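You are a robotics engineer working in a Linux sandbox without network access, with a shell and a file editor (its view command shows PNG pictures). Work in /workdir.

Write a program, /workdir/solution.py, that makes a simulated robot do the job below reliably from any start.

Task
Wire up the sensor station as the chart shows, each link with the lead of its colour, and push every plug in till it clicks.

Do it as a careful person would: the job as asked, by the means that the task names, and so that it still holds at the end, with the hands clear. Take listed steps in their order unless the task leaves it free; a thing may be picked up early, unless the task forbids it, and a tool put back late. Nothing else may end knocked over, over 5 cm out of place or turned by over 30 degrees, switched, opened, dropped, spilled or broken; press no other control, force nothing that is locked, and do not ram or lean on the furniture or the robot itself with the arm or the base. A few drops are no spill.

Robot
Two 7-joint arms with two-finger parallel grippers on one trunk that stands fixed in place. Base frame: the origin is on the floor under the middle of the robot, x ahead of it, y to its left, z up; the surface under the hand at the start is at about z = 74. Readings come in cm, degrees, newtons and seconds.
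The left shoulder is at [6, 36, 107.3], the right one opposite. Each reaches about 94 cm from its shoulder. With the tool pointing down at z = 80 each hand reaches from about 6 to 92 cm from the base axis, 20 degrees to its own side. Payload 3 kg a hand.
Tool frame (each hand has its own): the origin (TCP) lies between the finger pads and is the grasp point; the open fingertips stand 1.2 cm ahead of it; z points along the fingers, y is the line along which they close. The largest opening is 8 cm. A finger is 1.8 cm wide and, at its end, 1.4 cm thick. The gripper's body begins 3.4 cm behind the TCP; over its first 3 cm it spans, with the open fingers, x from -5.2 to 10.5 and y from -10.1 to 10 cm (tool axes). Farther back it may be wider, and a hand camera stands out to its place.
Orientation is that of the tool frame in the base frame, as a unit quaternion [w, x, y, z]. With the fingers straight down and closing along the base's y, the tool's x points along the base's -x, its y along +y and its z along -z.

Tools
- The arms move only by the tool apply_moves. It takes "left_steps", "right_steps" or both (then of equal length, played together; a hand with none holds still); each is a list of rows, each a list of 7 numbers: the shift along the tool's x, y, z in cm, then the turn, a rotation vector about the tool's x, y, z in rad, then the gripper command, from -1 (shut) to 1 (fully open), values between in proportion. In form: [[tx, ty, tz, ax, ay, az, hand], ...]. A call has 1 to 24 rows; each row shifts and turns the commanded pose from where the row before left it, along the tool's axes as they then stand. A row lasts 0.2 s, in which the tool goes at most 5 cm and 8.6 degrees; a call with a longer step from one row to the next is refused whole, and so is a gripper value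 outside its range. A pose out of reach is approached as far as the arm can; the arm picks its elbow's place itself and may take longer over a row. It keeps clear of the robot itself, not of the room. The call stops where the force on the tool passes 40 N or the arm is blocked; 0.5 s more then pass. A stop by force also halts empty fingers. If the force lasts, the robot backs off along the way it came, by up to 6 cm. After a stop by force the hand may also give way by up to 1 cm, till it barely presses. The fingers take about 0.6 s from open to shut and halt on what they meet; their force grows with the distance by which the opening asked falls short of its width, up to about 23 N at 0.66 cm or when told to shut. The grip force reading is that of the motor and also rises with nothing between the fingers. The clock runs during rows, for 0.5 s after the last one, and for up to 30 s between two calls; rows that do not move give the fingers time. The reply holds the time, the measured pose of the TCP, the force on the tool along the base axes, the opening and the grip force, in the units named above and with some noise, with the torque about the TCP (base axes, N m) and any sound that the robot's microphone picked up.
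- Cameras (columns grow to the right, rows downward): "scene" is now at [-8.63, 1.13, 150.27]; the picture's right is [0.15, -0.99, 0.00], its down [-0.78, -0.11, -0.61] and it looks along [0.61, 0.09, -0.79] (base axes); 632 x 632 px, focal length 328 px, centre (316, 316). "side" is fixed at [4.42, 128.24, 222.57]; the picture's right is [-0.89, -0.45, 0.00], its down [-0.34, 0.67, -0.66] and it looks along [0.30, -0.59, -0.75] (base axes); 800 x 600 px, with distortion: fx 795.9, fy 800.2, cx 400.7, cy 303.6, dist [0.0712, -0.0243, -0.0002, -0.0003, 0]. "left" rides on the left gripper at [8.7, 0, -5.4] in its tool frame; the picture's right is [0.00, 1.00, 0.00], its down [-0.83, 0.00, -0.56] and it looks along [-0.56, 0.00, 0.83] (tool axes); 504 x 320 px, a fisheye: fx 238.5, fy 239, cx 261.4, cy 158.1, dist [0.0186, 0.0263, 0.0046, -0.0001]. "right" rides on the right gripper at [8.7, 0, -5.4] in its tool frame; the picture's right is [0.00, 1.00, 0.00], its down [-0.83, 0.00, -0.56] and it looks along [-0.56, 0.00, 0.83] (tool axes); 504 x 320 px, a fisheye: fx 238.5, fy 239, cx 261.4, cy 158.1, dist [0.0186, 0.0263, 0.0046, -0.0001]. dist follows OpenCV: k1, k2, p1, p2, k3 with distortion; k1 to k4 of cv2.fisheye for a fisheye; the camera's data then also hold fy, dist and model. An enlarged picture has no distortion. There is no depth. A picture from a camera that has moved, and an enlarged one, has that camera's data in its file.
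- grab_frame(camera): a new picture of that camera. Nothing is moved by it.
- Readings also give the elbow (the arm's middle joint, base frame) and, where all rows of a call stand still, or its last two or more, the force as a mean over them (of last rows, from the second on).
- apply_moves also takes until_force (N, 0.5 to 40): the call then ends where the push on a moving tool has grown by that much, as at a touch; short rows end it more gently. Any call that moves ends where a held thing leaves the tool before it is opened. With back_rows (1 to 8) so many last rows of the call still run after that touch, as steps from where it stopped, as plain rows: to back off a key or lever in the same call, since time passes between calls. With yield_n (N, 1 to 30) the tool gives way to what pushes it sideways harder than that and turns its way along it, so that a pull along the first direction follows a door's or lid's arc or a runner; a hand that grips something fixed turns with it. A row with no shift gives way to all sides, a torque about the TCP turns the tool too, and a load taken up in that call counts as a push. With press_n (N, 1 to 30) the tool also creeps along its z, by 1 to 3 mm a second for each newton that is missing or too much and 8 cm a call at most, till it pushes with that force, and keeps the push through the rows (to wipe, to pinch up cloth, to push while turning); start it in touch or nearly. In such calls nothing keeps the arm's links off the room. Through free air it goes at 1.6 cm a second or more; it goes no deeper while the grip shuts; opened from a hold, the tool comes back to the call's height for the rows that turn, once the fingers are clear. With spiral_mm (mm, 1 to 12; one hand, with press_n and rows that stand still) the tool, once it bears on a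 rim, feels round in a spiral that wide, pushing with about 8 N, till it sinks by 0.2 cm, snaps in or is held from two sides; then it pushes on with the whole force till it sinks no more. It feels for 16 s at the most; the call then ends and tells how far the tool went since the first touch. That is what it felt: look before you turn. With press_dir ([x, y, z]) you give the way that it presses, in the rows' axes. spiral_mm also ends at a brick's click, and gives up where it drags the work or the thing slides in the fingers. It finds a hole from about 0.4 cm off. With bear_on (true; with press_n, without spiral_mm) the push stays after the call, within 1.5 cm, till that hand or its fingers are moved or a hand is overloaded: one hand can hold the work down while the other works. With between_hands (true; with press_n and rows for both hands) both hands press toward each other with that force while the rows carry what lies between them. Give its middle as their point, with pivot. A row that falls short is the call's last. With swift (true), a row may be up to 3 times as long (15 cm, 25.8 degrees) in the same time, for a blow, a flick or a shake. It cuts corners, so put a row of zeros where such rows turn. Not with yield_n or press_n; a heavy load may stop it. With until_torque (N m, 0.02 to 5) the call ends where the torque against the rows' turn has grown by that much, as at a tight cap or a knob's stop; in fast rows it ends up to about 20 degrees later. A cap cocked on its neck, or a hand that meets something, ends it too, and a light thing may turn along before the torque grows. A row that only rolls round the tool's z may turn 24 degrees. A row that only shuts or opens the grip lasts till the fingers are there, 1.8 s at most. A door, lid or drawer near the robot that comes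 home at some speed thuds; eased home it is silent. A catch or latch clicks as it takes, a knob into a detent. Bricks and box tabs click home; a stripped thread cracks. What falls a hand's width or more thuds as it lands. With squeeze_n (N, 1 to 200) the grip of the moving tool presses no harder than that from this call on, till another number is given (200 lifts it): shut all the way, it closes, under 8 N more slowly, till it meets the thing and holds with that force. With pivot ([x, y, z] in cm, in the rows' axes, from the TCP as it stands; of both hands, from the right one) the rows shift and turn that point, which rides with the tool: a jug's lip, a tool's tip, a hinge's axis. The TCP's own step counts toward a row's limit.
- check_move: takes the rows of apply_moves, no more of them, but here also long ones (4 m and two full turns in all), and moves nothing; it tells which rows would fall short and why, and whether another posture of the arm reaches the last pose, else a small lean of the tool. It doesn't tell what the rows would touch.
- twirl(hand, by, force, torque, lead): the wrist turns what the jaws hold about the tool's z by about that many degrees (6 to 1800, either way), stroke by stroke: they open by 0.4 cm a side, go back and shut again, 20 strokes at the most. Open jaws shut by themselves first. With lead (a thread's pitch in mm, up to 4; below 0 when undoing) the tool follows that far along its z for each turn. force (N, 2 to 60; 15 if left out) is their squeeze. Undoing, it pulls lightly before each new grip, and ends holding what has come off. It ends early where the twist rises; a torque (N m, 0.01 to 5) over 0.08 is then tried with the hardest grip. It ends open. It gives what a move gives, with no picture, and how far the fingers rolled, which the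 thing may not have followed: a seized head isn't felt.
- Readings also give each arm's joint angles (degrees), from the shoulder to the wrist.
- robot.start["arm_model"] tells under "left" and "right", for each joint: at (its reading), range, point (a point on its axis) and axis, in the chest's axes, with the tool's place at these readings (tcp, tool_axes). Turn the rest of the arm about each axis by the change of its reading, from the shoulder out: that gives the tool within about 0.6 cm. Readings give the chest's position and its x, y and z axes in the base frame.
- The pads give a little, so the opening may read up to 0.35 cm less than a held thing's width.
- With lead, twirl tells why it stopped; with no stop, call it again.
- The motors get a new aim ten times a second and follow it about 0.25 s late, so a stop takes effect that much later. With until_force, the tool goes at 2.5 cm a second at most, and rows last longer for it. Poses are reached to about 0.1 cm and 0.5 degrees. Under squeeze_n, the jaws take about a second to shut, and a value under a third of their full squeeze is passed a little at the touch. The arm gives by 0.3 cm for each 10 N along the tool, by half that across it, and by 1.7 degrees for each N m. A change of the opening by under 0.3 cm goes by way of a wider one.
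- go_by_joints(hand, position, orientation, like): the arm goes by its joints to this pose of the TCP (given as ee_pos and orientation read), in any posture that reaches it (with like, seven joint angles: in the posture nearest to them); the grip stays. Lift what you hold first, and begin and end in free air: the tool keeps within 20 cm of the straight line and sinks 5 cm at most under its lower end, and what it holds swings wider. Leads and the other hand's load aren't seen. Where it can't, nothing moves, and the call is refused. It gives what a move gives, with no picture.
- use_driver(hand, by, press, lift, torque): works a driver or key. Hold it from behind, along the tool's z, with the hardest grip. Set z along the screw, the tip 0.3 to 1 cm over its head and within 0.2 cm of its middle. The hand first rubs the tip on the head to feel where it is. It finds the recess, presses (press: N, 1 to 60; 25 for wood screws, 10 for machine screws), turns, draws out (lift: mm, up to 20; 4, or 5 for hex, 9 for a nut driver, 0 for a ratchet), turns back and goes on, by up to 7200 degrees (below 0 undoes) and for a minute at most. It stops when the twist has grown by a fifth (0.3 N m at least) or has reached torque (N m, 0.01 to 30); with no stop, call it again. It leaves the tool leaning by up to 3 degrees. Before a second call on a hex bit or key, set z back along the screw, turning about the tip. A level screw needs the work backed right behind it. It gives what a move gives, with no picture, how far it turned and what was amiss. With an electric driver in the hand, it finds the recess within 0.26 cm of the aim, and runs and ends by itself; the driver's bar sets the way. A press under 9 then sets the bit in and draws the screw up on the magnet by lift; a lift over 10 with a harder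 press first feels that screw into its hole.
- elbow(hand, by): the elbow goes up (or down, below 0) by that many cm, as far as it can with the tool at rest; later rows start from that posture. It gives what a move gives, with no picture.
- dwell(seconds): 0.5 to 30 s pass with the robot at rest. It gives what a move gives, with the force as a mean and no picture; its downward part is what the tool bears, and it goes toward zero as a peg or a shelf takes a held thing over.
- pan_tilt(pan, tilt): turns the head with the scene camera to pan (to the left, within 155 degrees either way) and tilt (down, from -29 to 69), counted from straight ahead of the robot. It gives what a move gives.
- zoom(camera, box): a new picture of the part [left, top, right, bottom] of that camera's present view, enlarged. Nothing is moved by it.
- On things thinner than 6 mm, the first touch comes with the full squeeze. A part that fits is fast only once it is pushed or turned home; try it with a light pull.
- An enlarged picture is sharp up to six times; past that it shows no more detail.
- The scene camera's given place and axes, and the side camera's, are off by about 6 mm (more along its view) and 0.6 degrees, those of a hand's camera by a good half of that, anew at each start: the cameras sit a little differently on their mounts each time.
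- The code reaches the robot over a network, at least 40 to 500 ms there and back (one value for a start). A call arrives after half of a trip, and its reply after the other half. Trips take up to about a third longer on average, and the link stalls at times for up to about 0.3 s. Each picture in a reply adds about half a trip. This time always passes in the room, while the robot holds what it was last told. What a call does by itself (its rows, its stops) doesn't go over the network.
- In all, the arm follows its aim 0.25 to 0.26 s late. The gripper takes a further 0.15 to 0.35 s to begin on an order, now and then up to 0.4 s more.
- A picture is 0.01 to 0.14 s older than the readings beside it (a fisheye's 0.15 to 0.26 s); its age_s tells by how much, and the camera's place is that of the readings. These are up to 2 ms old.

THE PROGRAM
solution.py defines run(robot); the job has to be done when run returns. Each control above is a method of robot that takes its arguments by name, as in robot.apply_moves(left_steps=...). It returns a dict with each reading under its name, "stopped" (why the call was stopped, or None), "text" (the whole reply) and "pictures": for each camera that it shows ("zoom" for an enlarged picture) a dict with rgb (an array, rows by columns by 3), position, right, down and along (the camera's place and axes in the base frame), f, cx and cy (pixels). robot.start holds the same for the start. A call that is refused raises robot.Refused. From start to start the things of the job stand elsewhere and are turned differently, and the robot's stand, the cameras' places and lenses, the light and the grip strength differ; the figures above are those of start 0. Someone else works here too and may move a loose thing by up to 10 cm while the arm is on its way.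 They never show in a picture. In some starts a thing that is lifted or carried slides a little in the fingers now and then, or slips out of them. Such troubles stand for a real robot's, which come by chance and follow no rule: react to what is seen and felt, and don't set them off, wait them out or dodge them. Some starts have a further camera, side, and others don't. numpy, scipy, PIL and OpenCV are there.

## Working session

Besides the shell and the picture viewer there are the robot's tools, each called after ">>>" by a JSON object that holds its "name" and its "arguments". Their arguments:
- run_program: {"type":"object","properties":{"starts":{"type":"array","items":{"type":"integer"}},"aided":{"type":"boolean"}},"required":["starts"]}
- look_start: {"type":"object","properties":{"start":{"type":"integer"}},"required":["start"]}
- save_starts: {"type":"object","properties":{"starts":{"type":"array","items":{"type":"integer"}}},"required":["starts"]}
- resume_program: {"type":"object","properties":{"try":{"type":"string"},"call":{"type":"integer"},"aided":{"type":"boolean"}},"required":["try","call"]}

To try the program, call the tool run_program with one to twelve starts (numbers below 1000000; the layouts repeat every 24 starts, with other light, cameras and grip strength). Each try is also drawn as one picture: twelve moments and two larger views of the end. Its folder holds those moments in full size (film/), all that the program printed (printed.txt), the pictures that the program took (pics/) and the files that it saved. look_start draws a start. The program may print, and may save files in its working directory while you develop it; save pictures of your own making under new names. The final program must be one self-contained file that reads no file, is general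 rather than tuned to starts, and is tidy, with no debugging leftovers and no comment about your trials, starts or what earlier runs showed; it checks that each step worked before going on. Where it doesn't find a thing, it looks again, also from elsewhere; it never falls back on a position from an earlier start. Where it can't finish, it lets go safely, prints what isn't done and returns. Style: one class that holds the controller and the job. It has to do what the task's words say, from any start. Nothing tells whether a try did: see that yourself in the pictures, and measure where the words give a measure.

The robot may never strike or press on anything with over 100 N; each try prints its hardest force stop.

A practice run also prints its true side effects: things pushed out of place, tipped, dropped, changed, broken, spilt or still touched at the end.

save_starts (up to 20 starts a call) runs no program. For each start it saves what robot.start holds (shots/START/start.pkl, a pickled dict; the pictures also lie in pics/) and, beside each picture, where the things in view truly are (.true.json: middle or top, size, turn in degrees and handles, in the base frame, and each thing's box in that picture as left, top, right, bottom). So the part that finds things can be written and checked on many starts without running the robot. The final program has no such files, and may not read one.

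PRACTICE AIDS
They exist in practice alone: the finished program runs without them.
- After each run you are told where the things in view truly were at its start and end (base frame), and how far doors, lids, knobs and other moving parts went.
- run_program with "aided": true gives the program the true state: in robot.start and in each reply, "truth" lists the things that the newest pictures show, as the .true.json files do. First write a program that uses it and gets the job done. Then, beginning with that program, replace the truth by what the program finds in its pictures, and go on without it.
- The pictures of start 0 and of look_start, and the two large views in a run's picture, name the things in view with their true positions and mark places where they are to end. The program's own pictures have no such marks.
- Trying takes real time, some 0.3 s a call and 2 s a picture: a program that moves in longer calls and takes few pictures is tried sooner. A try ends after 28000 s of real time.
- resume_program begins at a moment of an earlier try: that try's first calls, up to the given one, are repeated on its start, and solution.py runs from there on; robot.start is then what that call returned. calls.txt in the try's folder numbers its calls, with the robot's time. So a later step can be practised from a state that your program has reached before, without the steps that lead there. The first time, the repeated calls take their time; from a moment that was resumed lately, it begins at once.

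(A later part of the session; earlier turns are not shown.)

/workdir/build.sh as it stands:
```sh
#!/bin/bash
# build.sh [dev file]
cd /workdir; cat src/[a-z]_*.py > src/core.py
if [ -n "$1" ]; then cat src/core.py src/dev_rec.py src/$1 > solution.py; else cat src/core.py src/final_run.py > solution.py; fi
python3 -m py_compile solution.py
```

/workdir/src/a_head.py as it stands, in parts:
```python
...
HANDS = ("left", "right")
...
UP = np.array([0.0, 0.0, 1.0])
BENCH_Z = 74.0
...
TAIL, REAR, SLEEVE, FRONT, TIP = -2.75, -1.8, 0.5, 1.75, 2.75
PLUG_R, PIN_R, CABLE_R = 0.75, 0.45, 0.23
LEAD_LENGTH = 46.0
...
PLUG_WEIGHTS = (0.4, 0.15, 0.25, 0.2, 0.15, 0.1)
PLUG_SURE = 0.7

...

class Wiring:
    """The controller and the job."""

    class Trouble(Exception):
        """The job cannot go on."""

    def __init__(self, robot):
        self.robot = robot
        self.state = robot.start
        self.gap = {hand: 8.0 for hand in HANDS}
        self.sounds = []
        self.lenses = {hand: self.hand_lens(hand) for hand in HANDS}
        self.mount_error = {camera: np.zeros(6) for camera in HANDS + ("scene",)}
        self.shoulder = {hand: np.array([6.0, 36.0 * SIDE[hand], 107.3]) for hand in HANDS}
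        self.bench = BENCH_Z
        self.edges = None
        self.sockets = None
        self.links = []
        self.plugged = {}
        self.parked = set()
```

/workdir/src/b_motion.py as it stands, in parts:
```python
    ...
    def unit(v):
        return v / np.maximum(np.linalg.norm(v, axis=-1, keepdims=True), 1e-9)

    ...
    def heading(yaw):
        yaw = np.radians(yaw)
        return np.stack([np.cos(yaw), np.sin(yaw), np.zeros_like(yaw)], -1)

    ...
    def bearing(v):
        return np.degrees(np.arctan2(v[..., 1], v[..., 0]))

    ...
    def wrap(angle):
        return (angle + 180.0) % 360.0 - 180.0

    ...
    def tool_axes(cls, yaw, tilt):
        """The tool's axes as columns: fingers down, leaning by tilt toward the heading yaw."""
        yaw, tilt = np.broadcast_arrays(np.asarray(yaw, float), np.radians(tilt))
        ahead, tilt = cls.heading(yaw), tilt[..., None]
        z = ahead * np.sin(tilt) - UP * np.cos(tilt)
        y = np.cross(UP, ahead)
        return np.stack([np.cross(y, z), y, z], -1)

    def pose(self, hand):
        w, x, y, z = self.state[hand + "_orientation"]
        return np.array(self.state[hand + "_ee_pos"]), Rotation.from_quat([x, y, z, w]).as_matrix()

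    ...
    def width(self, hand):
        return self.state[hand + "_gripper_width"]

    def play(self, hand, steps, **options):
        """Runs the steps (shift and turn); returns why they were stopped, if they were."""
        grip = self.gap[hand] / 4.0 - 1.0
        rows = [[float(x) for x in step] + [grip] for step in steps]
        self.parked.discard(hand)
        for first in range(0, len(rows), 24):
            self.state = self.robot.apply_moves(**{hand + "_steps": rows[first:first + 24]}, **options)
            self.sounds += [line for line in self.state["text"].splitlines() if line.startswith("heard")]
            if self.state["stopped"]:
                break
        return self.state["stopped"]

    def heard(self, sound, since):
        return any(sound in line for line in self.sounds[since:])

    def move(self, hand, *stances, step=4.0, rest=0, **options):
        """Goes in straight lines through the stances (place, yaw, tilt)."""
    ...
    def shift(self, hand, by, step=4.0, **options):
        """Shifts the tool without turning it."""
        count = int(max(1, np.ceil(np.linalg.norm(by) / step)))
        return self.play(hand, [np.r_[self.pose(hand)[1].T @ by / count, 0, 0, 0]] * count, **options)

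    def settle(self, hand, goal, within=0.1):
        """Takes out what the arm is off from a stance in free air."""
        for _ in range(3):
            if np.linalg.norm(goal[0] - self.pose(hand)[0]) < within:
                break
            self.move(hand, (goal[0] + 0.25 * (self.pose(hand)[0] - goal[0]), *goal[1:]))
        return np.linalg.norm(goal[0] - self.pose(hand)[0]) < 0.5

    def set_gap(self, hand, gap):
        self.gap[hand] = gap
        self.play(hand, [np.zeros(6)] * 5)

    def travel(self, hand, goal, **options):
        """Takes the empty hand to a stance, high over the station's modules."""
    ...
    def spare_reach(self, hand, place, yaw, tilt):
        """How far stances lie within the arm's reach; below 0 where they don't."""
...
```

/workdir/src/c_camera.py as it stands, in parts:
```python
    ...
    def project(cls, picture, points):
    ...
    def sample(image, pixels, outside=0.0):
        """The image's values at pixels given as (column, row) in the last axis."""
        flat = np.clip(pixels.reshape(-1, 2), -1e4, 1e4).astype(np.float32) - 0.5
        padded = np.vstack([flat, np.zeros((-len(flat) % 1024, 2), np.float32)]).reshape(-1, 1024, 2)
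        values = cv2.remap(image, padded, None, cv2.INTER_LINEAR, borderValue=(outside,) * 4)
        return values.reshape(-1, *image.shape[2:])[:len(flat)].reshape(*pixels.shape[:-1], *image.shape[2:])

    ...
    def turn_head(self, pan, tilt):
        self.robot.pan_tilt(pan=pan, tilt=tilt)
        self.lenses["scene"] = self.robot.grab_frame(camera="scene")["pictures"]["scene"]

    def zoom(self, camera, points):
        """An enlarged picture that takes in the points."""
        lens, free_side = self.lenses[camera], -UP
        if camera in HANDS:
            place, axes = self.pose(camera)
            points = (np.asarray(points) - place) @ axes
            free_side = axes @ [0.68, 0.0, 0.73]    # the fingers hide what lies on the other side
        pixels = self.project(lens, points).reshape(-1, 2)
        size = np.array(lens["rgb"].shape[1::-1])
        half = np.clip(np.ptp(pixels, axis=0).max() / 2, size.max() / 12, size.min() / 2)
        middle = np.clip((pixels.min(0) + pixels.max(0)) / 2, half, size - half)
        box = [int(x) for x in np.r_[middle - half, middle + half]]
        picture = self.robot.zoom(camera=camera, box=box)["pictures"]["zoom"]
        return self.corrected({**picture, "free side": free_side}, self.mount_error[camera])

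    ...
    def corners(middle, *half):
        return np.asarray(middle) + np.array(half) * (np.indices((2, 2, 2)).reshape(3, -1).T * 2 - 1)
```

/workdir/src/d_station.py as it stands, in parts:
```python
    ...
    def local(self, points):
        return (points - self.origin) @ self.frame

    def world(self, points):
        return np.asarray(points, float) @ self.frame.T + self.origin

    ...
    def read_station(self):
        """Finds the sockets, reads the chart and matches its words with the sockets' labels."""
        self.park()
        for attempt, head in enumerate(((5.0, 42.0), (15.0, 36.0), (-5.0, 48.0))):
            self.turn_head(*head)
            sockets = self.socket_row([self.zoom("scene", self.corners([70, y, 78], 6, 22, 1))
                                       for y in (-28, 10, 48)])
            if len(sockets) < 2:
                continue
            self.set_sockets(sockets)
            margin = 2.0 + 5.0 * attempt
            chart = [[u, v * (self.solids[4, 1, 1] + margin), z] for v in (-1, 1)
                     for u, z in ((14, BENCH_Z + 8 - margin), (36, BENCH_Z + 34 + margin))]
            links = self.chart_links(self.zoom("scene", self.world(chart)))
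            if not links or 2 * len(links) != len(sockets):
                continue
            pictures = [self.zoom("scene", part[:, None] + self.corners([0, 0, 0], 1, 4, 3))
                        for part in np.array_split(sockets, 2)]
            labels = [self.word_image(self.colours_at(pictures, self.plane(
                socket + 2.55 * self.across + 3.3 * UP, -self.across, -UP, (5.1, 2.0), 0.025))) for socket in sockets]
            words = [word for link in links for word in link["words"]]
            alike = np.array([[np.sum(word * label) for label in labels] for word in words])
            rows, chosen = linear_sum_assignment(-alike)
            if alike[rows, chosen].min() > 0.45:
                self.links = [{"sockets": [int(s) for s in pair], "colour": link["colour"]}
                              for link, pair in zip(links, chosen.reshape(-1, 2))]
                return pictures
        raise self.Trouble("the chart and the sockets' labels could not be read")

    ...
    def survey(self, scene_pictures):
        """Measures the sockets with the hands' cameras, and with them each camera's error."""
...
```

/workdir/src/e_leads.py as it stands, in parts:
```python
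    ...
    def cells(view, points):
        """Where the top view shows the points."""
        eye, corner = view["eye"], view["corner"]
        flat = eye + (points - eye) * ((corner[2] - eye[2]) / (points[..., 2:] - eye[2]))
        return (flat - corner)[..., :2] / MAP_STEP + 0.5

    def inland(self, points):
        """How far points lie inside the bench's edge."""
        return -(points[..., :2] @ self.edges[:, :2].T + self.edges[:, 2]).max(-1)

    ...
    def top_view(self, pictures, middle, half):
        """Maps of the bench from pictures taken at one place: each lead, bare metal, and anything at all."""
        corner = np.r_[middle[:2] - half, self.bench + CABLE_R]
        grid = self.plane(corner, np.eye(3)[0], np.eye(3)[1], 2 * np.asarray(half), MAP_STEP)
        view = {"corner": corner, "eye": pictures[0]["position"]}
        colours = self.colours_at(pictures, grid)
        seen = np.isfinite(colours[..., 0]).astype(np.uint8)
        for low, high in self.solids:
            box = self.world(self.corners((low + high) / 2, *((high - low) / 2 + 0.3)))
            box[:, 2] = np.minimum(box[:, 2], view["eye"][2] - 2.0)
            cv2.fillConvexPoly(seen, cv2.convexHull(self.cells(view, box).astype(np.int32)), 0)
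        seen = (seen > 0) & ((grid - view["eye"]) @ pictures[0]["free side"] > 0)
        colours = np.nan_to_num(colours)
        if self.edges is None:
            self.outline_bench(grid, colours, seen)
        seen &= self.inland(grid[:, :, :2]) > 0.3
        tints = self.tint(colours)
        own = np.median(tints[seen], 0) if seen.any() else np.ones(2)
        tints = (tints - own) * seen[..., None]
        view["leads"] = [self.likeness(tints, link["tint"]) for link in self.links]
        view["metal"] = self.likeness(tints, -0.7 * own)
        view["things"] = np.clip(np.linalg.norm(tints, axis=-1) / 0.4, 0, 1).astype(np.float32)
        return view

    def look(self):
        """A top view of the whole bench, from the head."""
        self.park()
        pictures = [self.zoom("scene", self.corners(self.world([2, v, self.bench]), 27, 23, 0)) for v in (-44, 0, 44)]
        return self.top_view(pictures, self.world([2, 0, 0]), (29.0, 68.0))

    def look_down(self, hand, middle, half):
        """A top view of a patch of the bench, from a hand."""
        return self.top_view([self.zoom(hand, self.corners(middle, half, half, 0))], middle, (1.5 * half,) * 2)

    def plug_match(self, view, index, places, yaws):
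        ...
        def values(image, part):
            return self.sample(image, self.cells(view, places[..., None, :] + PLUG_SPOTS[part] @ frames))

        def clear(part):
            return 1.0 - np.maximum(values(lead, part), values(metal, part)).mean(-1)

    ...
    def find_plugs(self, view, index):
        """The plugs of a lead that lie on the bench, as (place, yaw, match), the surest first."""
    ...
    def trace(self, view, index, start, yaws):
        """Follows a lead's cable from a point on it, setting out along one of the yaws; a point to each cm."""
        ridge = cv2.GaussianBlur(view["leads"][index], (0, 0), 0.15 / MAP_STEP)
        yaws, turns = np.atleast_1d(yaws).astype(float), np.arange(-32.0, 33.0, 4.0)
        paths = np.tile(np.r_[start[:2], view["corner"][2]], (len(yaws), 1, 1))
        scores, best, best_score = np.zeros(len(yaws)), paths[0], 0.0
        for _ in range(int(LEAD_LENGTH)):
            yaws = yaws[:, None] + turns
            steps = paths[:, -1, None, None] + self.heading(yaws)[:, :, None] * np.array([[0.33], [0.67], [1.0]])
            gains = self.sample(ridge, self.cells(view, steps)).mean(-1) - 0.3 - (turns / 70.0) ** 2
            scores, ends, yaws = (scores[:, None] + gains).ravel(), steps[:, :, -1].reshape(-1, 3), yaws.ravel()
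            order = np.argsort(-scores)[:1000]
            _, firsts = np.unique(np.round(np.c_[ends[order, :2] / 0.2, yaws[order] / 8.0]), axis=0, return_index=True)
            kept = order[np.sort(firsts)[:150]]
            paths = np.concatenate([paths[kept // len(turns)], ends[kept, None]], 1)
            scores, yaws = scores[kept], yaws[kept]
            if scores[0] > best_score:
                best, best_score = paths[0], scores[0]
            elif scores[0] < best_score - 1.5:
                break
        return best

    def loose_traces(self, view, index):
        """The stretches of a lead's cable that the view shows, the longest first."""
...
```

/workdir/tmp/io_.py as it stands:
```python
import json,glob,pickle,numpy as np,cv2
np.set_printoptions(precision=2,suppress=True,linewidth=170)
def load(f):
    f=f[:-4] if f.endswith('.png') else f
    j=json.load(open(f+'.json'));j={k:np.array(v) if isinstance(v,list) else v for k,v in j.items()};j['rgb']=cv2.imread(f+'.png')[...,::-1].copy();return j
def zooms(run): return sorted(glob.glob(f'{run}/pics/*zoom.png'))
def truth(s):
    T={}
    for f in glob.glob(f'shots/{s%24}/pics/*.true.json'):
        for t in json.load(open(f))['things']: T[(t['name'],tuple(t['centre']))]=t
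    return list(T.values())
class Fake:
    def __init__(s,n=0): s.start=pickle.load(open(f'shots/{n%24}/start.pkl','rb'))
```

View /workdir/tmp/a.png

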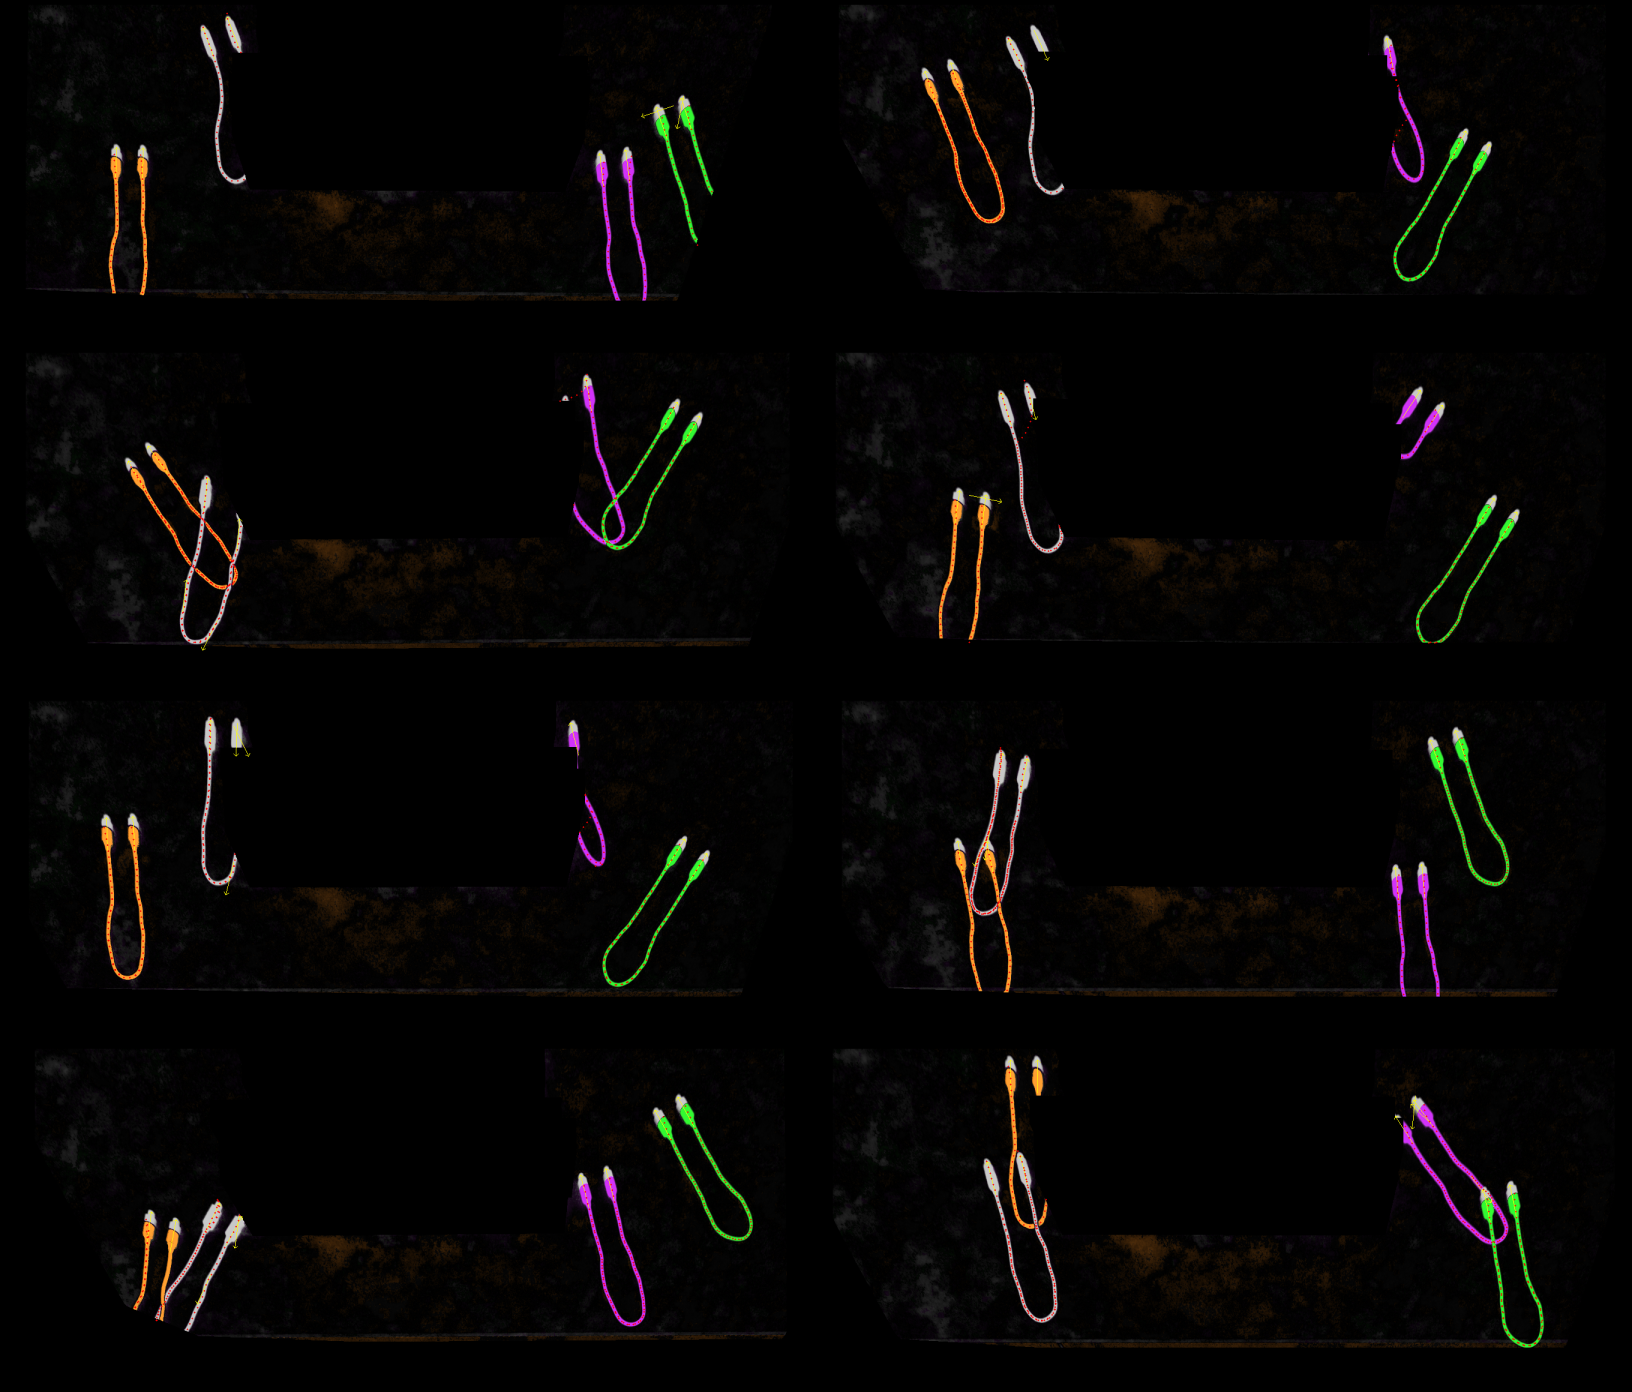

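```bash
cd /workdir; python3 - <<'E'
p='/workdir/src/e_leads.py'; s=open(p).read()
s=s.replace("            return 1.0 - np.maximum(values(lead, part), values(metal, part)).mean(-1)","            return (values(view[\"seen\"], part) - np.maximum(values(lead, part), values(metal, part))).mean(-1)")
s=s.replace('''        view["metal"] =''','''        view["seen"] = seen.astype(np.float32)
        view["metal"] =''')
s=s.replace("range(int(LEAD_LENGTH))","range(int(LEAD_LENGTH) + 6)")
s=s.replace('''np.clip(np.linalg.norm(tints, axis=-1) / 0.4, 0, 1).astype(np.float32)''','''np.clip(np.linalg.norm(tints, axis=-1) / 0.4, 0, 1).astype(np.float32)''')
open(p,'w').write(s)
p='/workdir/src/a_head.py'; s=open(p).read()
a=s.index('PLUG_SURE'); b=s.index('class Wiring')
s=s[:a]+'''PLUG_SURE = 0.75

# The hand as boxes in the tool's axes: fingers, their roots, body, bulge, camera, wrist.
HAND_BOXES = (((-0.9, -2.7, -1.0), (0.9, 2.7, 1.2)), ((-1.5, -5.0, -3.4), (1.5, 5.0, -1.0)),
              ((-3.2, -10.2, -10.0), (3.2, 10.2, -3.4)), ((-5.2, -2.5, -8.0), (-3.2, 2.5, -4.2)),
              ((7.0, -2.0, -7.0), (10.5, 2.0, -3.9)), ((-5.5, -5.5, -28.0), (5.5, 5.5, -10.0)))
FINGER = 1.4                 # its thickness
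TOUCH = 1.42                 # the TCP's height when the fingertips touch the bench
PLUG_TILT = 17.0             # the fingers lean this far toward the plug's tip
PLUG_HOLD = -0.85            # the TCP's place along the plug
PLUG_GAP, CABLE_GAP = 2.4, 2.0
HOVER = 7.5                  # from this high over a grasp the hand looks at it
STAND_OFF = 7.5              # of the TCP from the sockets while it travels along them
MAP_STEP = 0.1
MOST_STEPS = 60


'''+s[b:]
s=s.replace('''    class Trouble(Exception):
        """The job cannot go on."""

''','')
s=s.replace('''        self.bench = BENCH_Z
''','''        self.hand_points = np.vstack([self.box_points(*box) for box in HAND_BOXES])
        self.bench = BENCH_Z
''').replace('''        self.parked = set()
''','''        self.misses = []
        self.parked = set()
''')
open(p,'w').write(s)
p='/workdir/src/d_station.py'; s=open(p).read()
s=s.replace('self.Trouble','RuntimeError'); open(p,'w').write(s)
p='/workdir/src/b_motion.py'; s=open(p).read()
s=s.replace('''    def play(self, hand''','''    def call(self, control, **arguments):
        """Uses one of the robot's controls and keeps the sounds that it reports."""
        reply = getattr(self.robot, control)(**arguments)
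        self.sounds += [line for line in reply["text"].splitlines() if line.startswith("heard")]
        return reply

    def play(self, hand''')
s=s.replace('''            self.state = self.robot.apply_moves(**{hand + "_steps": rows[first:first + 24]}, **options)
            self.sounds += [line for line in self.state["text"].splitlines() if line.startswith("heard")]
''','''            self.state = self.call("apply_moves", **{hand + "_steps": rows[first:first + 24]}, **options)
''')
s=s.replace("BENCH_Z","self.bench")
open(p,'w').write(s)
p='/workdir/src/c_camera.py'; s=open(p).read()
s=s.replace("self.robot.pan_tilt(pan=pan, tilt=tilt)",'self.call("pan_tilt", pan=pan, tilt=tilt)').replace('self.robot.grab_frame(camera="scene")','self.call("grab_frame", camera="scene")').replace('self.robot.zoom(camera=camera, box=box)','self.call("zoom", camera=camera, box=box)')
open(p,'w').write(s)
E
cat > src/f_plan.py <<'E'

    # ---------------------------------------------------------------- planning

    @staticmethod
    def box_points(low, high):
        """Points on the faces of a box."""
        lines = [np.linspace(a, b, int(np.ceil((b - a) / 2.4)) + 1) for a, b in zip(low, high)]
        points = np.stack(np.meshgrid(*lines), -1).reshape(-1, 3)
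        return points[((points == low) | (points == high)).any(1)]

    def clearance(self, place, yaw, tilt):
        """How far the hand at these stances stays from the station and the plugs in it."""
        axes = (self.frame.T @ self.tool_axes(yaw, tilt)).swapaxes(-1, -2)
        points = (self.local(place)[..., None, :] + self.hand_points @ axes).astype(np.float32)
        points = np.ascontiguousarray(np.moveaxis(points, -1, 0))
        plugs = [self.local(self.sockets[i]) + [[-7.0, -0.6, -4.0], [0.0, 0.6, 0.6]] for i in self.plugged]
        gaps = [np.max([np.maximum(a - x, x - b) for a, b, x in zip(low, high, points)], 0).min(-1)
                for low, high in np.float32([*self.solids, *plugs])]
        return np.min(gaps, 0)

    def margin(self, hand, *stance):
        """What stances have to spare in reach and clearance; below 0 where they can't be taken."""
        return np.minimum(self.spare_reach(hand, *stance), self.clearance(*stance) - 0.9)

    def way_clearance(self, *stances):
        """The least clearance on the straight way through the stances."""
        shares = np.linspace(0, 1, 9)
        return min(self.clearance(*(a + np.multiply.outer(shares, b - a) for a, b in zip(start, end))).min()
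                   for start, end in zip(stances, stances[1:]))

    def cover(self, view, image, place, yaw, inner, outer):
        """The most that the map shows on two strips beside a grasp, where the fingers go."""
        spots = np.array([(along, sign * across, 0.0) for along in np.linspace(-1.1, 1.0, 6)
                          for across in np.linspace(inner, outer, 7) for sign in (-1, 1)])
        points = place[..., None, :] + spots @ self.tool_axes(yaw, 0.0).swapaxes(-1, -2)
        return self.sample(cv2.blur(image, (3, 3)), self.cells(view, points)).max(-1)

    def low_stance(self, place, yaw, tilt):
        return place * [1, 1, 0] + (self.bench + TOUCH) * UP, yaw, tilt

    def plug_stance(self, place, yaw):
        return self.low_stance(place + PLUG_HOLD * self.heading(yaw), yaw, PLUG_TILT)

    def plug_cover(self, view, image, place, yaw):
        return self.cover(view, image, place + PLUG_HOLD * self.heading(yaw), yaw, 1.15, PLUG_GAP / 2 + FINGER + 0.1)

    def open_sockets(self, index):
        return [i for i in self.links[index]["sockets"] if i not in self.plugged]

    def plug_margins(self, index, place, yaw):
        """For each hand, what it has to spare in taking a plug from there to its socket."""
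        stance = self.plug_stance(place, yaw)
        sockets = self.sockets[self.open_sockets(index)] + (PLUG_HOLD - FRONT) * self.inward
        spare = [np.minimum(self.spare_reach(hand, *stance),
                            4.0 * self.spare_reach(hand, sockets, self.facing, PLUG_TILT).min()) for hand in HANDS]
        return np.minimum(spare, np.minimum(self.clearance(*stance) - 0.9, self.inland(place) - 1.0) + 0.01 * np.array(spare))

    def missed(self, places):
        """How many tries have failed close to these places."""
        return sum((np.linalg.norm((places - miss)[..., :2], axis=-1) < 1.6 for miss in self.misses), 0)

    def hand_for(self, view, index, plug):
        """The hand that can take the plug where it lies, or None."""
        margins = self.plug_margins(index, *plug[:2])
        free = self.plug_cover(view, view["things"], *plug[:2]) < 0.6 and self.missed(plug[0]) < 2
        return HANDS[margins.argmax()] if free and margins.max() > 0 else None

    def cable_grasps(self, view, index, traces, costs):
        """The ways to take hold of the traced cable, as (hand, stance, trace, point on it), the best first."""
        others = np.max([0 * view["metal"]] + [lead for i, lead in enumerate(view["leads"]) if i != index], 0)
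        grasps = []
        for number, (trace, cost) in enumerate(zip(traces, costs)):
            if len(trace) < 3:
                continue
            points, skews, backs, tilts = (x.ravel() for x in np.meshgrid(
                np.arange(1, len(trace) - 1), (0.0, -28.0, 28.0), (0.0, 180.0), (3.0, 15.0, 27.0)))
            places = trace[points]
            yaws = self.wrap(self.bearing(trace[points + 1] - trace[points - 1]) + skews + backs)
            cover = np.maximum(self.cover(view, view["things"], places, yaws, 0.95, CABLE_GAP / 2 + FINGER + 0.1),
                               self.cover(view, others, places, yaws, 0.0, 0.9))
            usable = (cover < 0.6) & (self.inland(places) > 3.0)
            usable &= self.sample(view["leads"][index], self.cells(view, places)) > 0.4
            for socket in self.plugged:
                usable &= np.linalg.norm((places - self.sockets[socket])[:, :2], axis=-1) > 10.0
            points, skews, places, yaws, tilts = (x[usable] for x in (points, skews, places, yaws, tilts))
            stances = self.low_stance(places - 1.1 * np.sin(np.radians(tilts))[:, None] * self.heading(yaws), yaws, tilts)
            for hand in HANDS if usable.any() else ():
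                margins = self.margin(hand, *stances)
                total = (cost[points] + np.abs(skews) / 7.0 + tilts / 10.0 + np.abs(yaws) / 60.0
                         - 1.5 * np.minimum(margins, 3.0) + 8.0 * self.missed(places))
                grasps += [(total[k], hand, tuple(x[k] for x in stances), number, points[k])
                           for k in np.flatnonzero(margins > 0.2)]
        return [grasp[1:] for grasp in sorted(grasps, key=lambda grasp: grasp[0])]

    def drag_goal(self, view, index, hand, stance, plug, between):
        """Where to take the cable so that the plug, this much cable away, comes to lie well: (cost, stance)."""
        hold, yaw, tilt = stance
        stiff = plug[2] > 0 and between < 11.0
        dx, dy, turns = (x.ravel() for x in np.meshgrid(*[np.arange(-30.0, 30.1, 2.5)] * 2,
                                                        np.arange(-120.0, 121.0, 30.0) if stiff else [0.0]))
        holds, lengths = hold + np.c_[dx, dy, 0 * dx], np.hypot(dx, dy)
        usable = (lengths > 4.0) & (self.inland(holds) > 4.0) & (self.spare_reach(hand, holds, yaw + turns, tilt) > 1.0)
        for socket in set(self.links[index]["sockets"]) & set(self.plugged):
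            tether = max(np.linalg.norm(hold - self.sockets[socket]), LEAD_LENGTH - between - 7.0)
            usable &= np.linalg.norm(holds - self.sockets[socket], axis=-1) <= tether
        if not usable.any():
            return None
        holds, lengths, turns = holds[usable], lengths[usable], turns[usable]
        arm = (plug[0] - hold) * [1, 1, 0]
        if stiff:
            places = holds + np.linalg.norm(arm) * self.heading(self.bearing(arm) + turns)
            yaws = self.wrap(plug[1] + turns)
        else:
            arms = (plug[0] - holds) * [1, 1, 0]
            taut = np.linalg.norm(arms, axis=-1) > np.linalg.norm(arm)
            places = np.where(taut[:, None], holds + np.linalg.norm(arm) * self.unit(arms), plug[0])
            yaws = np.where(taut, self.bearing(arms), plug[1])
        places[:, 2] = self.bench + PLUG_R
        others = view["things"].copy()
        own = np.array([plug[0] + (TIP + 1.0) * self.heading(plug[1]), hold])
        cv2.line(others, *self.cells(view, own).astype(int), 0.0, int(2.2 / MAP_STEP))
        crowd = self.cover(view, others, places, yaws, 0.0, 3.8) + self.cover(view, others, holds, yaw + turns, 0.0, 3.0)
        margins = np.minimum(self.plug_margins(index, places, yaws).max(0), self.inland(places) - 9.0)
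        costs = (0.15 * lengths + 0.02 * np.abs(turns) + 0.03 * np.abs(self.wrap(yaws - self.facing))
                 + 4.0 * crowd + 3.0 * np.maximum((3.5 if stiff else 7.0) - margins, 0))
        for k in np.argsort(costs)[:150]:
            goal = (holds[k], yaw + turns[k], tilt)
            if self.way_clearance(stance, goal) > 0.8:
                return costs[k], goal
        return None

    def lost_plug(self, index, traces, plugs):
        """A guess where a plug lies that isn't seen, and the cable that leads away from it."""
        known = [plug[0] for plug in plugs] + [self.sockets[i] for i in self.links[index]["sockets"] if i in self.plugged]
        ends = [way for trace in traces for way in (trace, trace[::-1])
                if all(np.linalg.norm((way[0] - place)[:2]) > 5.0 for place in known)]
        way = max(ends or [traces[0], traces[0][::-1]], key=lambda way: self.inland(way[0]))
        unseen = np.clip(LEAD_LENGTH + 6.0 - sum(map(len, traces)), 3.0, 20.0)
        yaw = self.bearing(way[0] - way[3])
        return (way[0] + unseen * self.heading(yaw), yaw, 0.0), way

    def plan_drag(self, view, index, plugs, plug):
        """How to drag a plug (None for one that isn't seen) into the open by its cable: (hand, stance, goal)."""
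        traces = self.loose_traces(view, index)
        if plug is not None:
            own = self.trace(view, index, plug[0] + TAIL * self.heading(plug[1]), plug[1] + 180.0)
        elif traces:
            plug, own = self.lost_plug(index, traces, plugs)
        else:
            return None
        lengths = [np.linalg.norm(own[0] - plug[0]) + np.arange(len(own))]
        lengths += [np.linalg.norm(trace - plug[0], axis=-1) + 25.0 for trace in traces]
        plans, tried = [], []
        for hand, stance, number, point in self.cable_grasps(view, index, [own] + traces,
                                                             [np.abs(length - 6.0) for length in lengths]):
            if any(hand == other and np.linalg.norm(stance[0] - place) < 4.0 and abs(stance[1] - yaw) < 90.0
                   for other, (place, yaw, _) in tried):
                continue
            tried.append((hand, stance))
            goal = self.drag_goal(view, index, hand, stance, plug, lengths[number][point])
            if goal:
                plans.append((goal[0] + 3.0 * len(tried), hand, stance, goal[1]))
            if len(tried) == 5 or goal and goal[0] < 9.0:
                break
        return min(plans, key=lambda plan: plan[0])[1:] if plans else None
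E
cat > src/g_hands.py <<'E'

    # ------------------------------------------------------- handling the leads

    @staticmethod
    def raised(stance, by):
        return stance[0] + by * UP, *stance[1:]

    def grasp(self, hand, stance):
        """Lowers the open fingers till they touch the bench and shuts them; False if they land on something."""
        above = self.raised(stance, 2.2)
        if self.move(hand, above) or not self.settle(hand, above):
            return False
        self.shift(hand, -1.7 * UP, step=0.45, until_force=4.0) or self.shift(hand, -1.1 * UP, step=0.12, until_force=3.0)
        off = self.pose(hand)[0] - stance[0]
        if off[2] > 0.35 or np.linalg.norm(off[:2]) > 0.45:
            return False
        self.shift(hand, 0.08 * UP)
        self.set_gap(hand, 0.0)
        return True

    def let_go(self, hand, gap):
        """Opens the fingers and lifts them clear."""
        self.set_gap(hand, gap)
        self.shift(hand, HOVER * UP, step=2.5)

    def put_down(self, hand):
        """Lowers what the hand holds to the bench and lets go of it."""
        height = self.pose(hand)[0][2] - self.bench - TOUCH
        self.shift(hand, -max(height - 0.1, 0.1) * UP, step=0.5, until_force=4.0)
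        self.let_go(hand, PLUG_GAP)

    def hover(self, hand, stance, gap, target):
        """Takes the hand over a grasp and looks at it."""
        self.gap[hand] = gap
        self.travel(hand, self.raised(stance, HOVER), rest=2)
        return self.look_down(hand, target, 5.5)

    def drag(self, index, hand, stance, goal):
        """Takes the cable at the stance and slides the lead over the bench to the goal."""
        view = self.hover(hand, stance, CABLE_GAP, stance[0] - (TOUCH - CABLE_R) * UP)
        traces = self.loose_traces(view, index)
        grasps = [grasp[1] for grasp in self.cable_grasps(
            view, index, traces, [3.0 * np.linalg.norm((trace - stance[0])[:, :2], axis=-1) for trace in traces])
            if grasp[0] == hand and abs(grasp[1][1] - stance[1]) < 45.0 and np.linalg.norm(grasp[1][0] - stance[0]) < 3.5]
        self.misses.append(stance[0])
        if not grasps:
            return
        if not self.grasp(hand, grasps[0]):
            return self.let_go(hand, CABLE_GAP)
        goal = tuple(end + actual - planned for end, actual, planned in zip(goal, grasps[0], stance))
        self.move(hand, self.raised(grasps[0], 2.0), self.raised(goal, 2.0), step=0.5, until_force=7.0)
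        self.put_down(hand)

    def holds_plug(self, hand):
        return 2 * PLUG_R - 0.4 < self.width(hand) < 2 * PLUG_R + 0.15

    def pick(self, index, hand, plug):
        """Takes the plug from the bench, after a close look at it."""
        self.misses.append(plug[0])
        for _ in range(3):
            view = self.hover(hand, self.plug_stance(*plug[:2]), PLUG_GAP, plug[0])
            found = [other for other in self.find_plugs(view, index) if np.linalg.norm(other[0] - plug[0]) < 2.5]
            if not found:
                return False
            expected, plug = plug, min(found, key=lambda other: np.linalg.norm(other[0] - plug[0]))
            if self.margin(hand, *self.plug_stance(*plug[:2])) < -0.3:
                return False
            if np.linalg.norm(plug[0] - expected[0]) < 1.0 and abs(self.wrap(plug[1] - expected[1])) < 8.0:
                break
        if self.plug_cover(view, view["things"], *plug[:2]) > 0.8:
            self.misses.append(plug[0])
            return False
        if self.grasp(hand, self.plug_stance(*plug[:2])) and self.holds_plug(hand):
            return True
        self.let_go(hand, PLUG_GAP)
        return False

    def carry(self, hand, socket):
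        """Takes the held plug round the station's corner to a place before the socket."""
        start = self.stance(hand)
        u, v, _ = self.local(start[0])
        before = self.sockets[socket] - STAND_OFF * self.inward
        for height, wide in ((7.5, 0.0), (7.5, 4.0), (11.0, 4.0), (11.0, 8.0), (15.0, 4.0)):
            z = start[0][2] + height
            way = [self.raised(start, height), (np.r_[before[:2], z], self.facing, PLUG_TILT)]
            if u > -STAND_OFF:
                way.insert(1, (self.world([-STAND_OFF, v + np.sign(v) * wide, z]), self.facing, PLUG_TILT))
            if self.way_clearance(*way) > 0.8:
                break
        way.append((before - 0.6 * UP, self.facing, PLUG_TILT))
        return not self.move(hand, *way, step=2.0, rest=2) and self.holds_plug(hand)

    def held_plug(self, hand):
        """The held plug's middle and axis in the tool's axes, from the rims that the hand's camera sees."""
        place, axes = self.pose(hand)
        level = axes @ self.tool_axes(0.0, PLUG_TILT).T    # as if the tool leant as it did at the grasp
        usual = np.array([-PLUG_HOLD, 0.0, PLUG_R - TOUCH - 0.08])
        picture = self.zoom(hand, place + self.corners(usual, 2.2, 1.4, 1.2) @ level.T)
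        image = cv2.GaussianBlur(np.log(picture["rgb"].astype(np.float32) + 20.0), (0, 0), 1.5)
        along, radii, angles = np.moveaxis([[(s, r, np.radians(middle + turn)) for turn in (-12, 0, 12)]
                                            for s, r, middles, _ in PLUG_RIMS for middle in middles], -1, 0)
        weights = np.array([weight for _, _, middles, weight in PLUG_RIMS for _ in middles])
        outward = np.stack([0 * angles, np.sin(angles), np.cos(angles)], -1)
        rims = along[..., None] * [1, 0, 0] + radii[..., None] * outward

        def agreement(offsets, pitch):
            turn = level @ Rotation.from_euler("y", -pitch, degrees=True).as_matrix()
            points = place + ((usual + offsets) @ level.T)[:, None, None] + rims @ turn.T
            inner, outer = (self.sample(image, self.project(picture, points + side * outward @ turn.T))
                            for side in (-0.03, 0.03))
            contrast = np.linalg.norm((outer - inner).mean(2), axis=-1)
            return (contrast / (contrast + 0.2)) @ weights / weights.sum()

        best, spans = np.zeros(4), np.array([(0.9, 9), (0.12, 5), (0.8, 41), (24.0, 33)])
        for _ in range(2):
            *lines, pitches = (middle + np.linspace(-span, span, int(count)) for middle, (span, count) in zip(best, spans))
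            offsets = np.stack(np.meshgrid(*lines), -1).reshape(-1, 3)
            scores = np.array([agreement(offsets, pitch) - 0.0005 * abs(pitch) for pitch in pitches])
            scores -= 0.02 * np.linalg.norm(offsets, axis=-1)
            k, j = np.unravel_index(scores.argmax(), scores.shape)
            best, spans = np.r_[offsets[j], pitches[k]], np.array([(0.25, 7), (0.06, 5), (0.08, 11), (2.0, 9)])
        return (usual + best[:3]) @ level.T @ axes, best[3], scores.max()

    def press(self, hand, force, **options):
        """Pushes into the sockets; True if a plug clicks home."""
        mark = len(self.sounds)
        self.play(hand, [np.zeros(6)] * 3, press_n=force, press_dir=list(self.inward @ self.pose(hand)[1]), **options)
        return self.heard("snap", mark)

    def insert(self, hand, socket):
        """Pushes the held plug into the socket till it clicks; False if it has to be taken anew."""
        for attempt in range(3):
            middle, pitch, score = self.held_plug(hand)
            tilt = np.clip(PLUG_TILT - pitch, 6.0, 28.0)
            axis = self.heading(0.0) * np.cos(np.radians(pitch)) + UP * np.sin(np.radians(pitch))
            tip = middle + TIP * axis @ self.tool_axes(0.0, PLUG_TILT)
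            reach = self.tool_axes(self.facing, tilt) @ tip
            if abs(PLUG_TILT - pitch - tilt) > 3.0 or reach @ self.inward < 2.7:
                return False
            ready = (self.sockets[socket] - reach - 0.5 * self.inward, self.facing, tilt)
            if self.move(hand, (ready[0] - 1.5 * self.inward, *ready[1:]), ready, step=1.0):
                return False
            self.settle(hand, ready, 0.06)
            if self.press(hand, 15.0, spiral_mm=4.0 + attempt):
                return True
            if (self.pose(hand)[0] - ready[0]) @ self.inward > 0.9 and self.press(hand, 20.0):
                return True
            self.shift(hand, -3.5 * self.inward, step=1.0)
            self.move(hand, (self.sockets[socket] - STAND_OFF * self.inward - 0.6 * UP, self.facing, PLUG_TILT), rest=2)
            if not self.holds_plug(hand):
                break
        return False

    def plug_in(self, index, hand, plug, socket):
        """Takes a plug from the bench to its socket."""
        if not self.pick(index, hand, plug):
            return
        if self.carry(hand, socket) and self.insert(hand, socket):
            self.plugged[socket] = hand
            self.set_gap(hand, PLUG_GAP + 0.4)
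            self.shift(hand, HOVER * UP - 2.0 * self.inward, step=2.0)
        elif self.width(hand) > 0.1:
            self.shift(hand, -3.0 * self.inward)
            self.put_down(hand)
        else:
            self.let_go(hand, PLUG_GAP)
E
cat > src/h_job.py <<'E'

    # ----------------------------------------------------------------- the job

    def step(self, view, drags):
        """Plugs in one plug, or drags one into the open; False if the view offers neither."""
        options = []
        for index in range(len(self.links)):
            sockets = self.open_sockets(index)
            plugs = self.find_plugs(view, index)[:len(sockets)] if sockets else []
            hands = [self.hand_for(view, index, plug) for plug in plugs]
            awkward = len(sockets) - sum(hand is not None for hand in hands)
            if sockets:
                options.append(((len(sockets), awkward + drags[index]), index, sockets, plugs, hands))
        for _, index, sockets, plugs, hands in sorted(options, key=lambda option: option[0]):
            ready = [(hand, plug) for hand, plug in zip(hands, plugs) if hand]
            awkward = [plug for hand, plug in zip(hands, plugs) if not hand] + [None] * (len(sockets) - len(plugs))
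            for plug in awkward if drags[index] < 5 or not ready else ():
                plan = self.plan_drag(view, index, plugs, plug)
                if plan:
                    drags[index] += 1
                    self.drag(index, *plan)
                    return True
            if ready:
                hand, plug, socket = min(((hand, plug, socket) for hand, plug in ready for socket in sockets),
                                         key=lambda way: abs(self.local(way[1][0])[1] - self.local(self.sockets[way[2]])[1]))
                self.plug_in(index, hand, plug, socket)
                return True
        return False

    def wire(self):
        self.survey(self.read_station())
        drags = [0] * len(self.links)
        for _ in range(MOST_STEPS):
            view = self.look()
            if len(self.plugged) == len(self.sockets):
                return
            if not self.step(view, drags):
                raise RuntimeError("no way to take hold of a lead")
E
python3 - <<'E'
p='/workdir/src/a_head.py'; s=open(p).read()
s=s.replace('''PLUG_SURE = 0.75
''','''PLUG_SURE = 0.75
# A held plug's rims as seen from behind: place along the axis, radius, angles from the top, weight.
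PLUG_RIMS = ((REAR + 0.12, PLUG_R, (-135, -100, 100, 135), 1.0), (REAR, 0.63, (-60, -20, 20, 60), 0.7),
             (SLEEVE, PLUG_R, (-30, 0, 30), 1.0), (FRONT, 0.73, (-45, -15, 15, 45), 1.2))
''')
open(p,'w').write(s)
E
./build.sh dev_collect.py
cat > tmp/t6.py <<'E'
import sys,time; sys.path[:0]=['src','tmp']
from io_ import *; from core import *
st=pickle.load(open('runs/011_start10/state.pkl','rb'))
for f in ['005_start0/held0','005_start0/held1','005_start0/held2','006_start0/held3','006_start0/held4']:
    p=pickle.load(open(f'runs/{f}.pkl','rb')); w=Wiring(Fake(0)); w.state=p['st']; w.zoom=lambda *a:p
    t=time.time(); m,pitch,sc=w.held_plug('left'); pl,ax=w.pose('left')
    tr=min([x for x in (p['truth']['things'] if isinstance(p['truth'],dict) else p['truth']) if x['name']=='orange plug'],key=lambda x:np.linalg.norm(x['centre']-pl))
    print(f,pl+ax@m,round(pitch,1),round(sc,2),w.stance('left')[1:],tr['centre'],tr['tilt'],round(time.time()-t,1))
E
python3 tmp/t6.py
```

```text
005_start0/held0 [66.99 53.95 74.99] -8.0 0.62 (np.float64(-6.001954643832306), np.float64(14.843354433822364)) [67.1, 54.0, 74.8] 90 1.5
005_start0/held1 [67.07 53.96 82.35] -8.0 0.67 (np.float64(-5.917415516758297), np.float64(14.96941519051819)) [67.2, 54.0, 82.1] 91 1.5
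005_start0/held2 [63.61 32.2  77.96] 6.0 0.63 (np.float64(0.11359470693935236), np.float64(14.818353426724054)) [62.6, 32.3, 78.1] 90 1.5
006_start0/held3 [66.28 32.79 78.09] 2.5 0.73 (np.float64(-0.2124176757264422), np.float64(14.81810273568243)) [65.7, 32.9, 78.0] 90 1.5
006_start0/held4 [67.66 32.94 78.83] -6.0 0.75 (np.float64(-0.2124176757264422), np.float64(14.81810273568243)) [67.3, 33.0, 78.0] 90 1.4
```

```bash
cd /workdir; cat > tmp/t6.py <<'E'
import sys,time; sys.path[:0]=['src','tmp']
from io_ import *; from core import *
def rims(w,p,c,axis,col,im):
    side=w.unit(np.cross(UP,axis)); top=np.cross(axis,side)
    for s,r,mid,_ in PLUG_RIMS:
        a=np.radians(np.add.outer(mid,[-12,0,12]).ravel())
        for q in w.project(p,c+s*axis+r*(np.sin(a)[:,None]*side+np.cos(a)[:,None]*top)): cv2.circle(im,tuple(q.astype(int)),2,col,-1)
if __name__=='__main__':
  ims=[]
  for f in ['005_start0/held0','005_start0/held2','006_start0/held3']:
    p=pickle.load(open(f'runs/{f}.pkl','rb')); w=Wiring(Fake(0)); w.state=p['st']; w.zoom=lambda *a:p
    t=time.time(); m,pitch,sc=w.held_plug('left'); pl,ax=w.pose('left')
    tr=min([x for x in (p['truth']['things'] if isinstance(p['truth'],dict) else p['truth']) if x['name']=='orange plug'],key=lambda x:np.linalg.norm(x['centre']-pl))
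    im=p['rgb'][...,::-1].copy(); yaw,tilt=w.stance('left')[1:]
    pt=np.radians(pitch+tilt-PLUG_TILT)
    rims(w,p,pl+ax@m,w.heading(yaw)*np.cos(pt)+UP*np.sin(pt),(0,255,0),im)
    rims(w,p,np.array(tr['centre']),w.heading(yaw),(255,0,0),im); ims.append(im)
  cv2.imwrite('tmp/a.png',np.hstack(ims))
E
python3 tmp/t6.py
```

```text
(no output)
```

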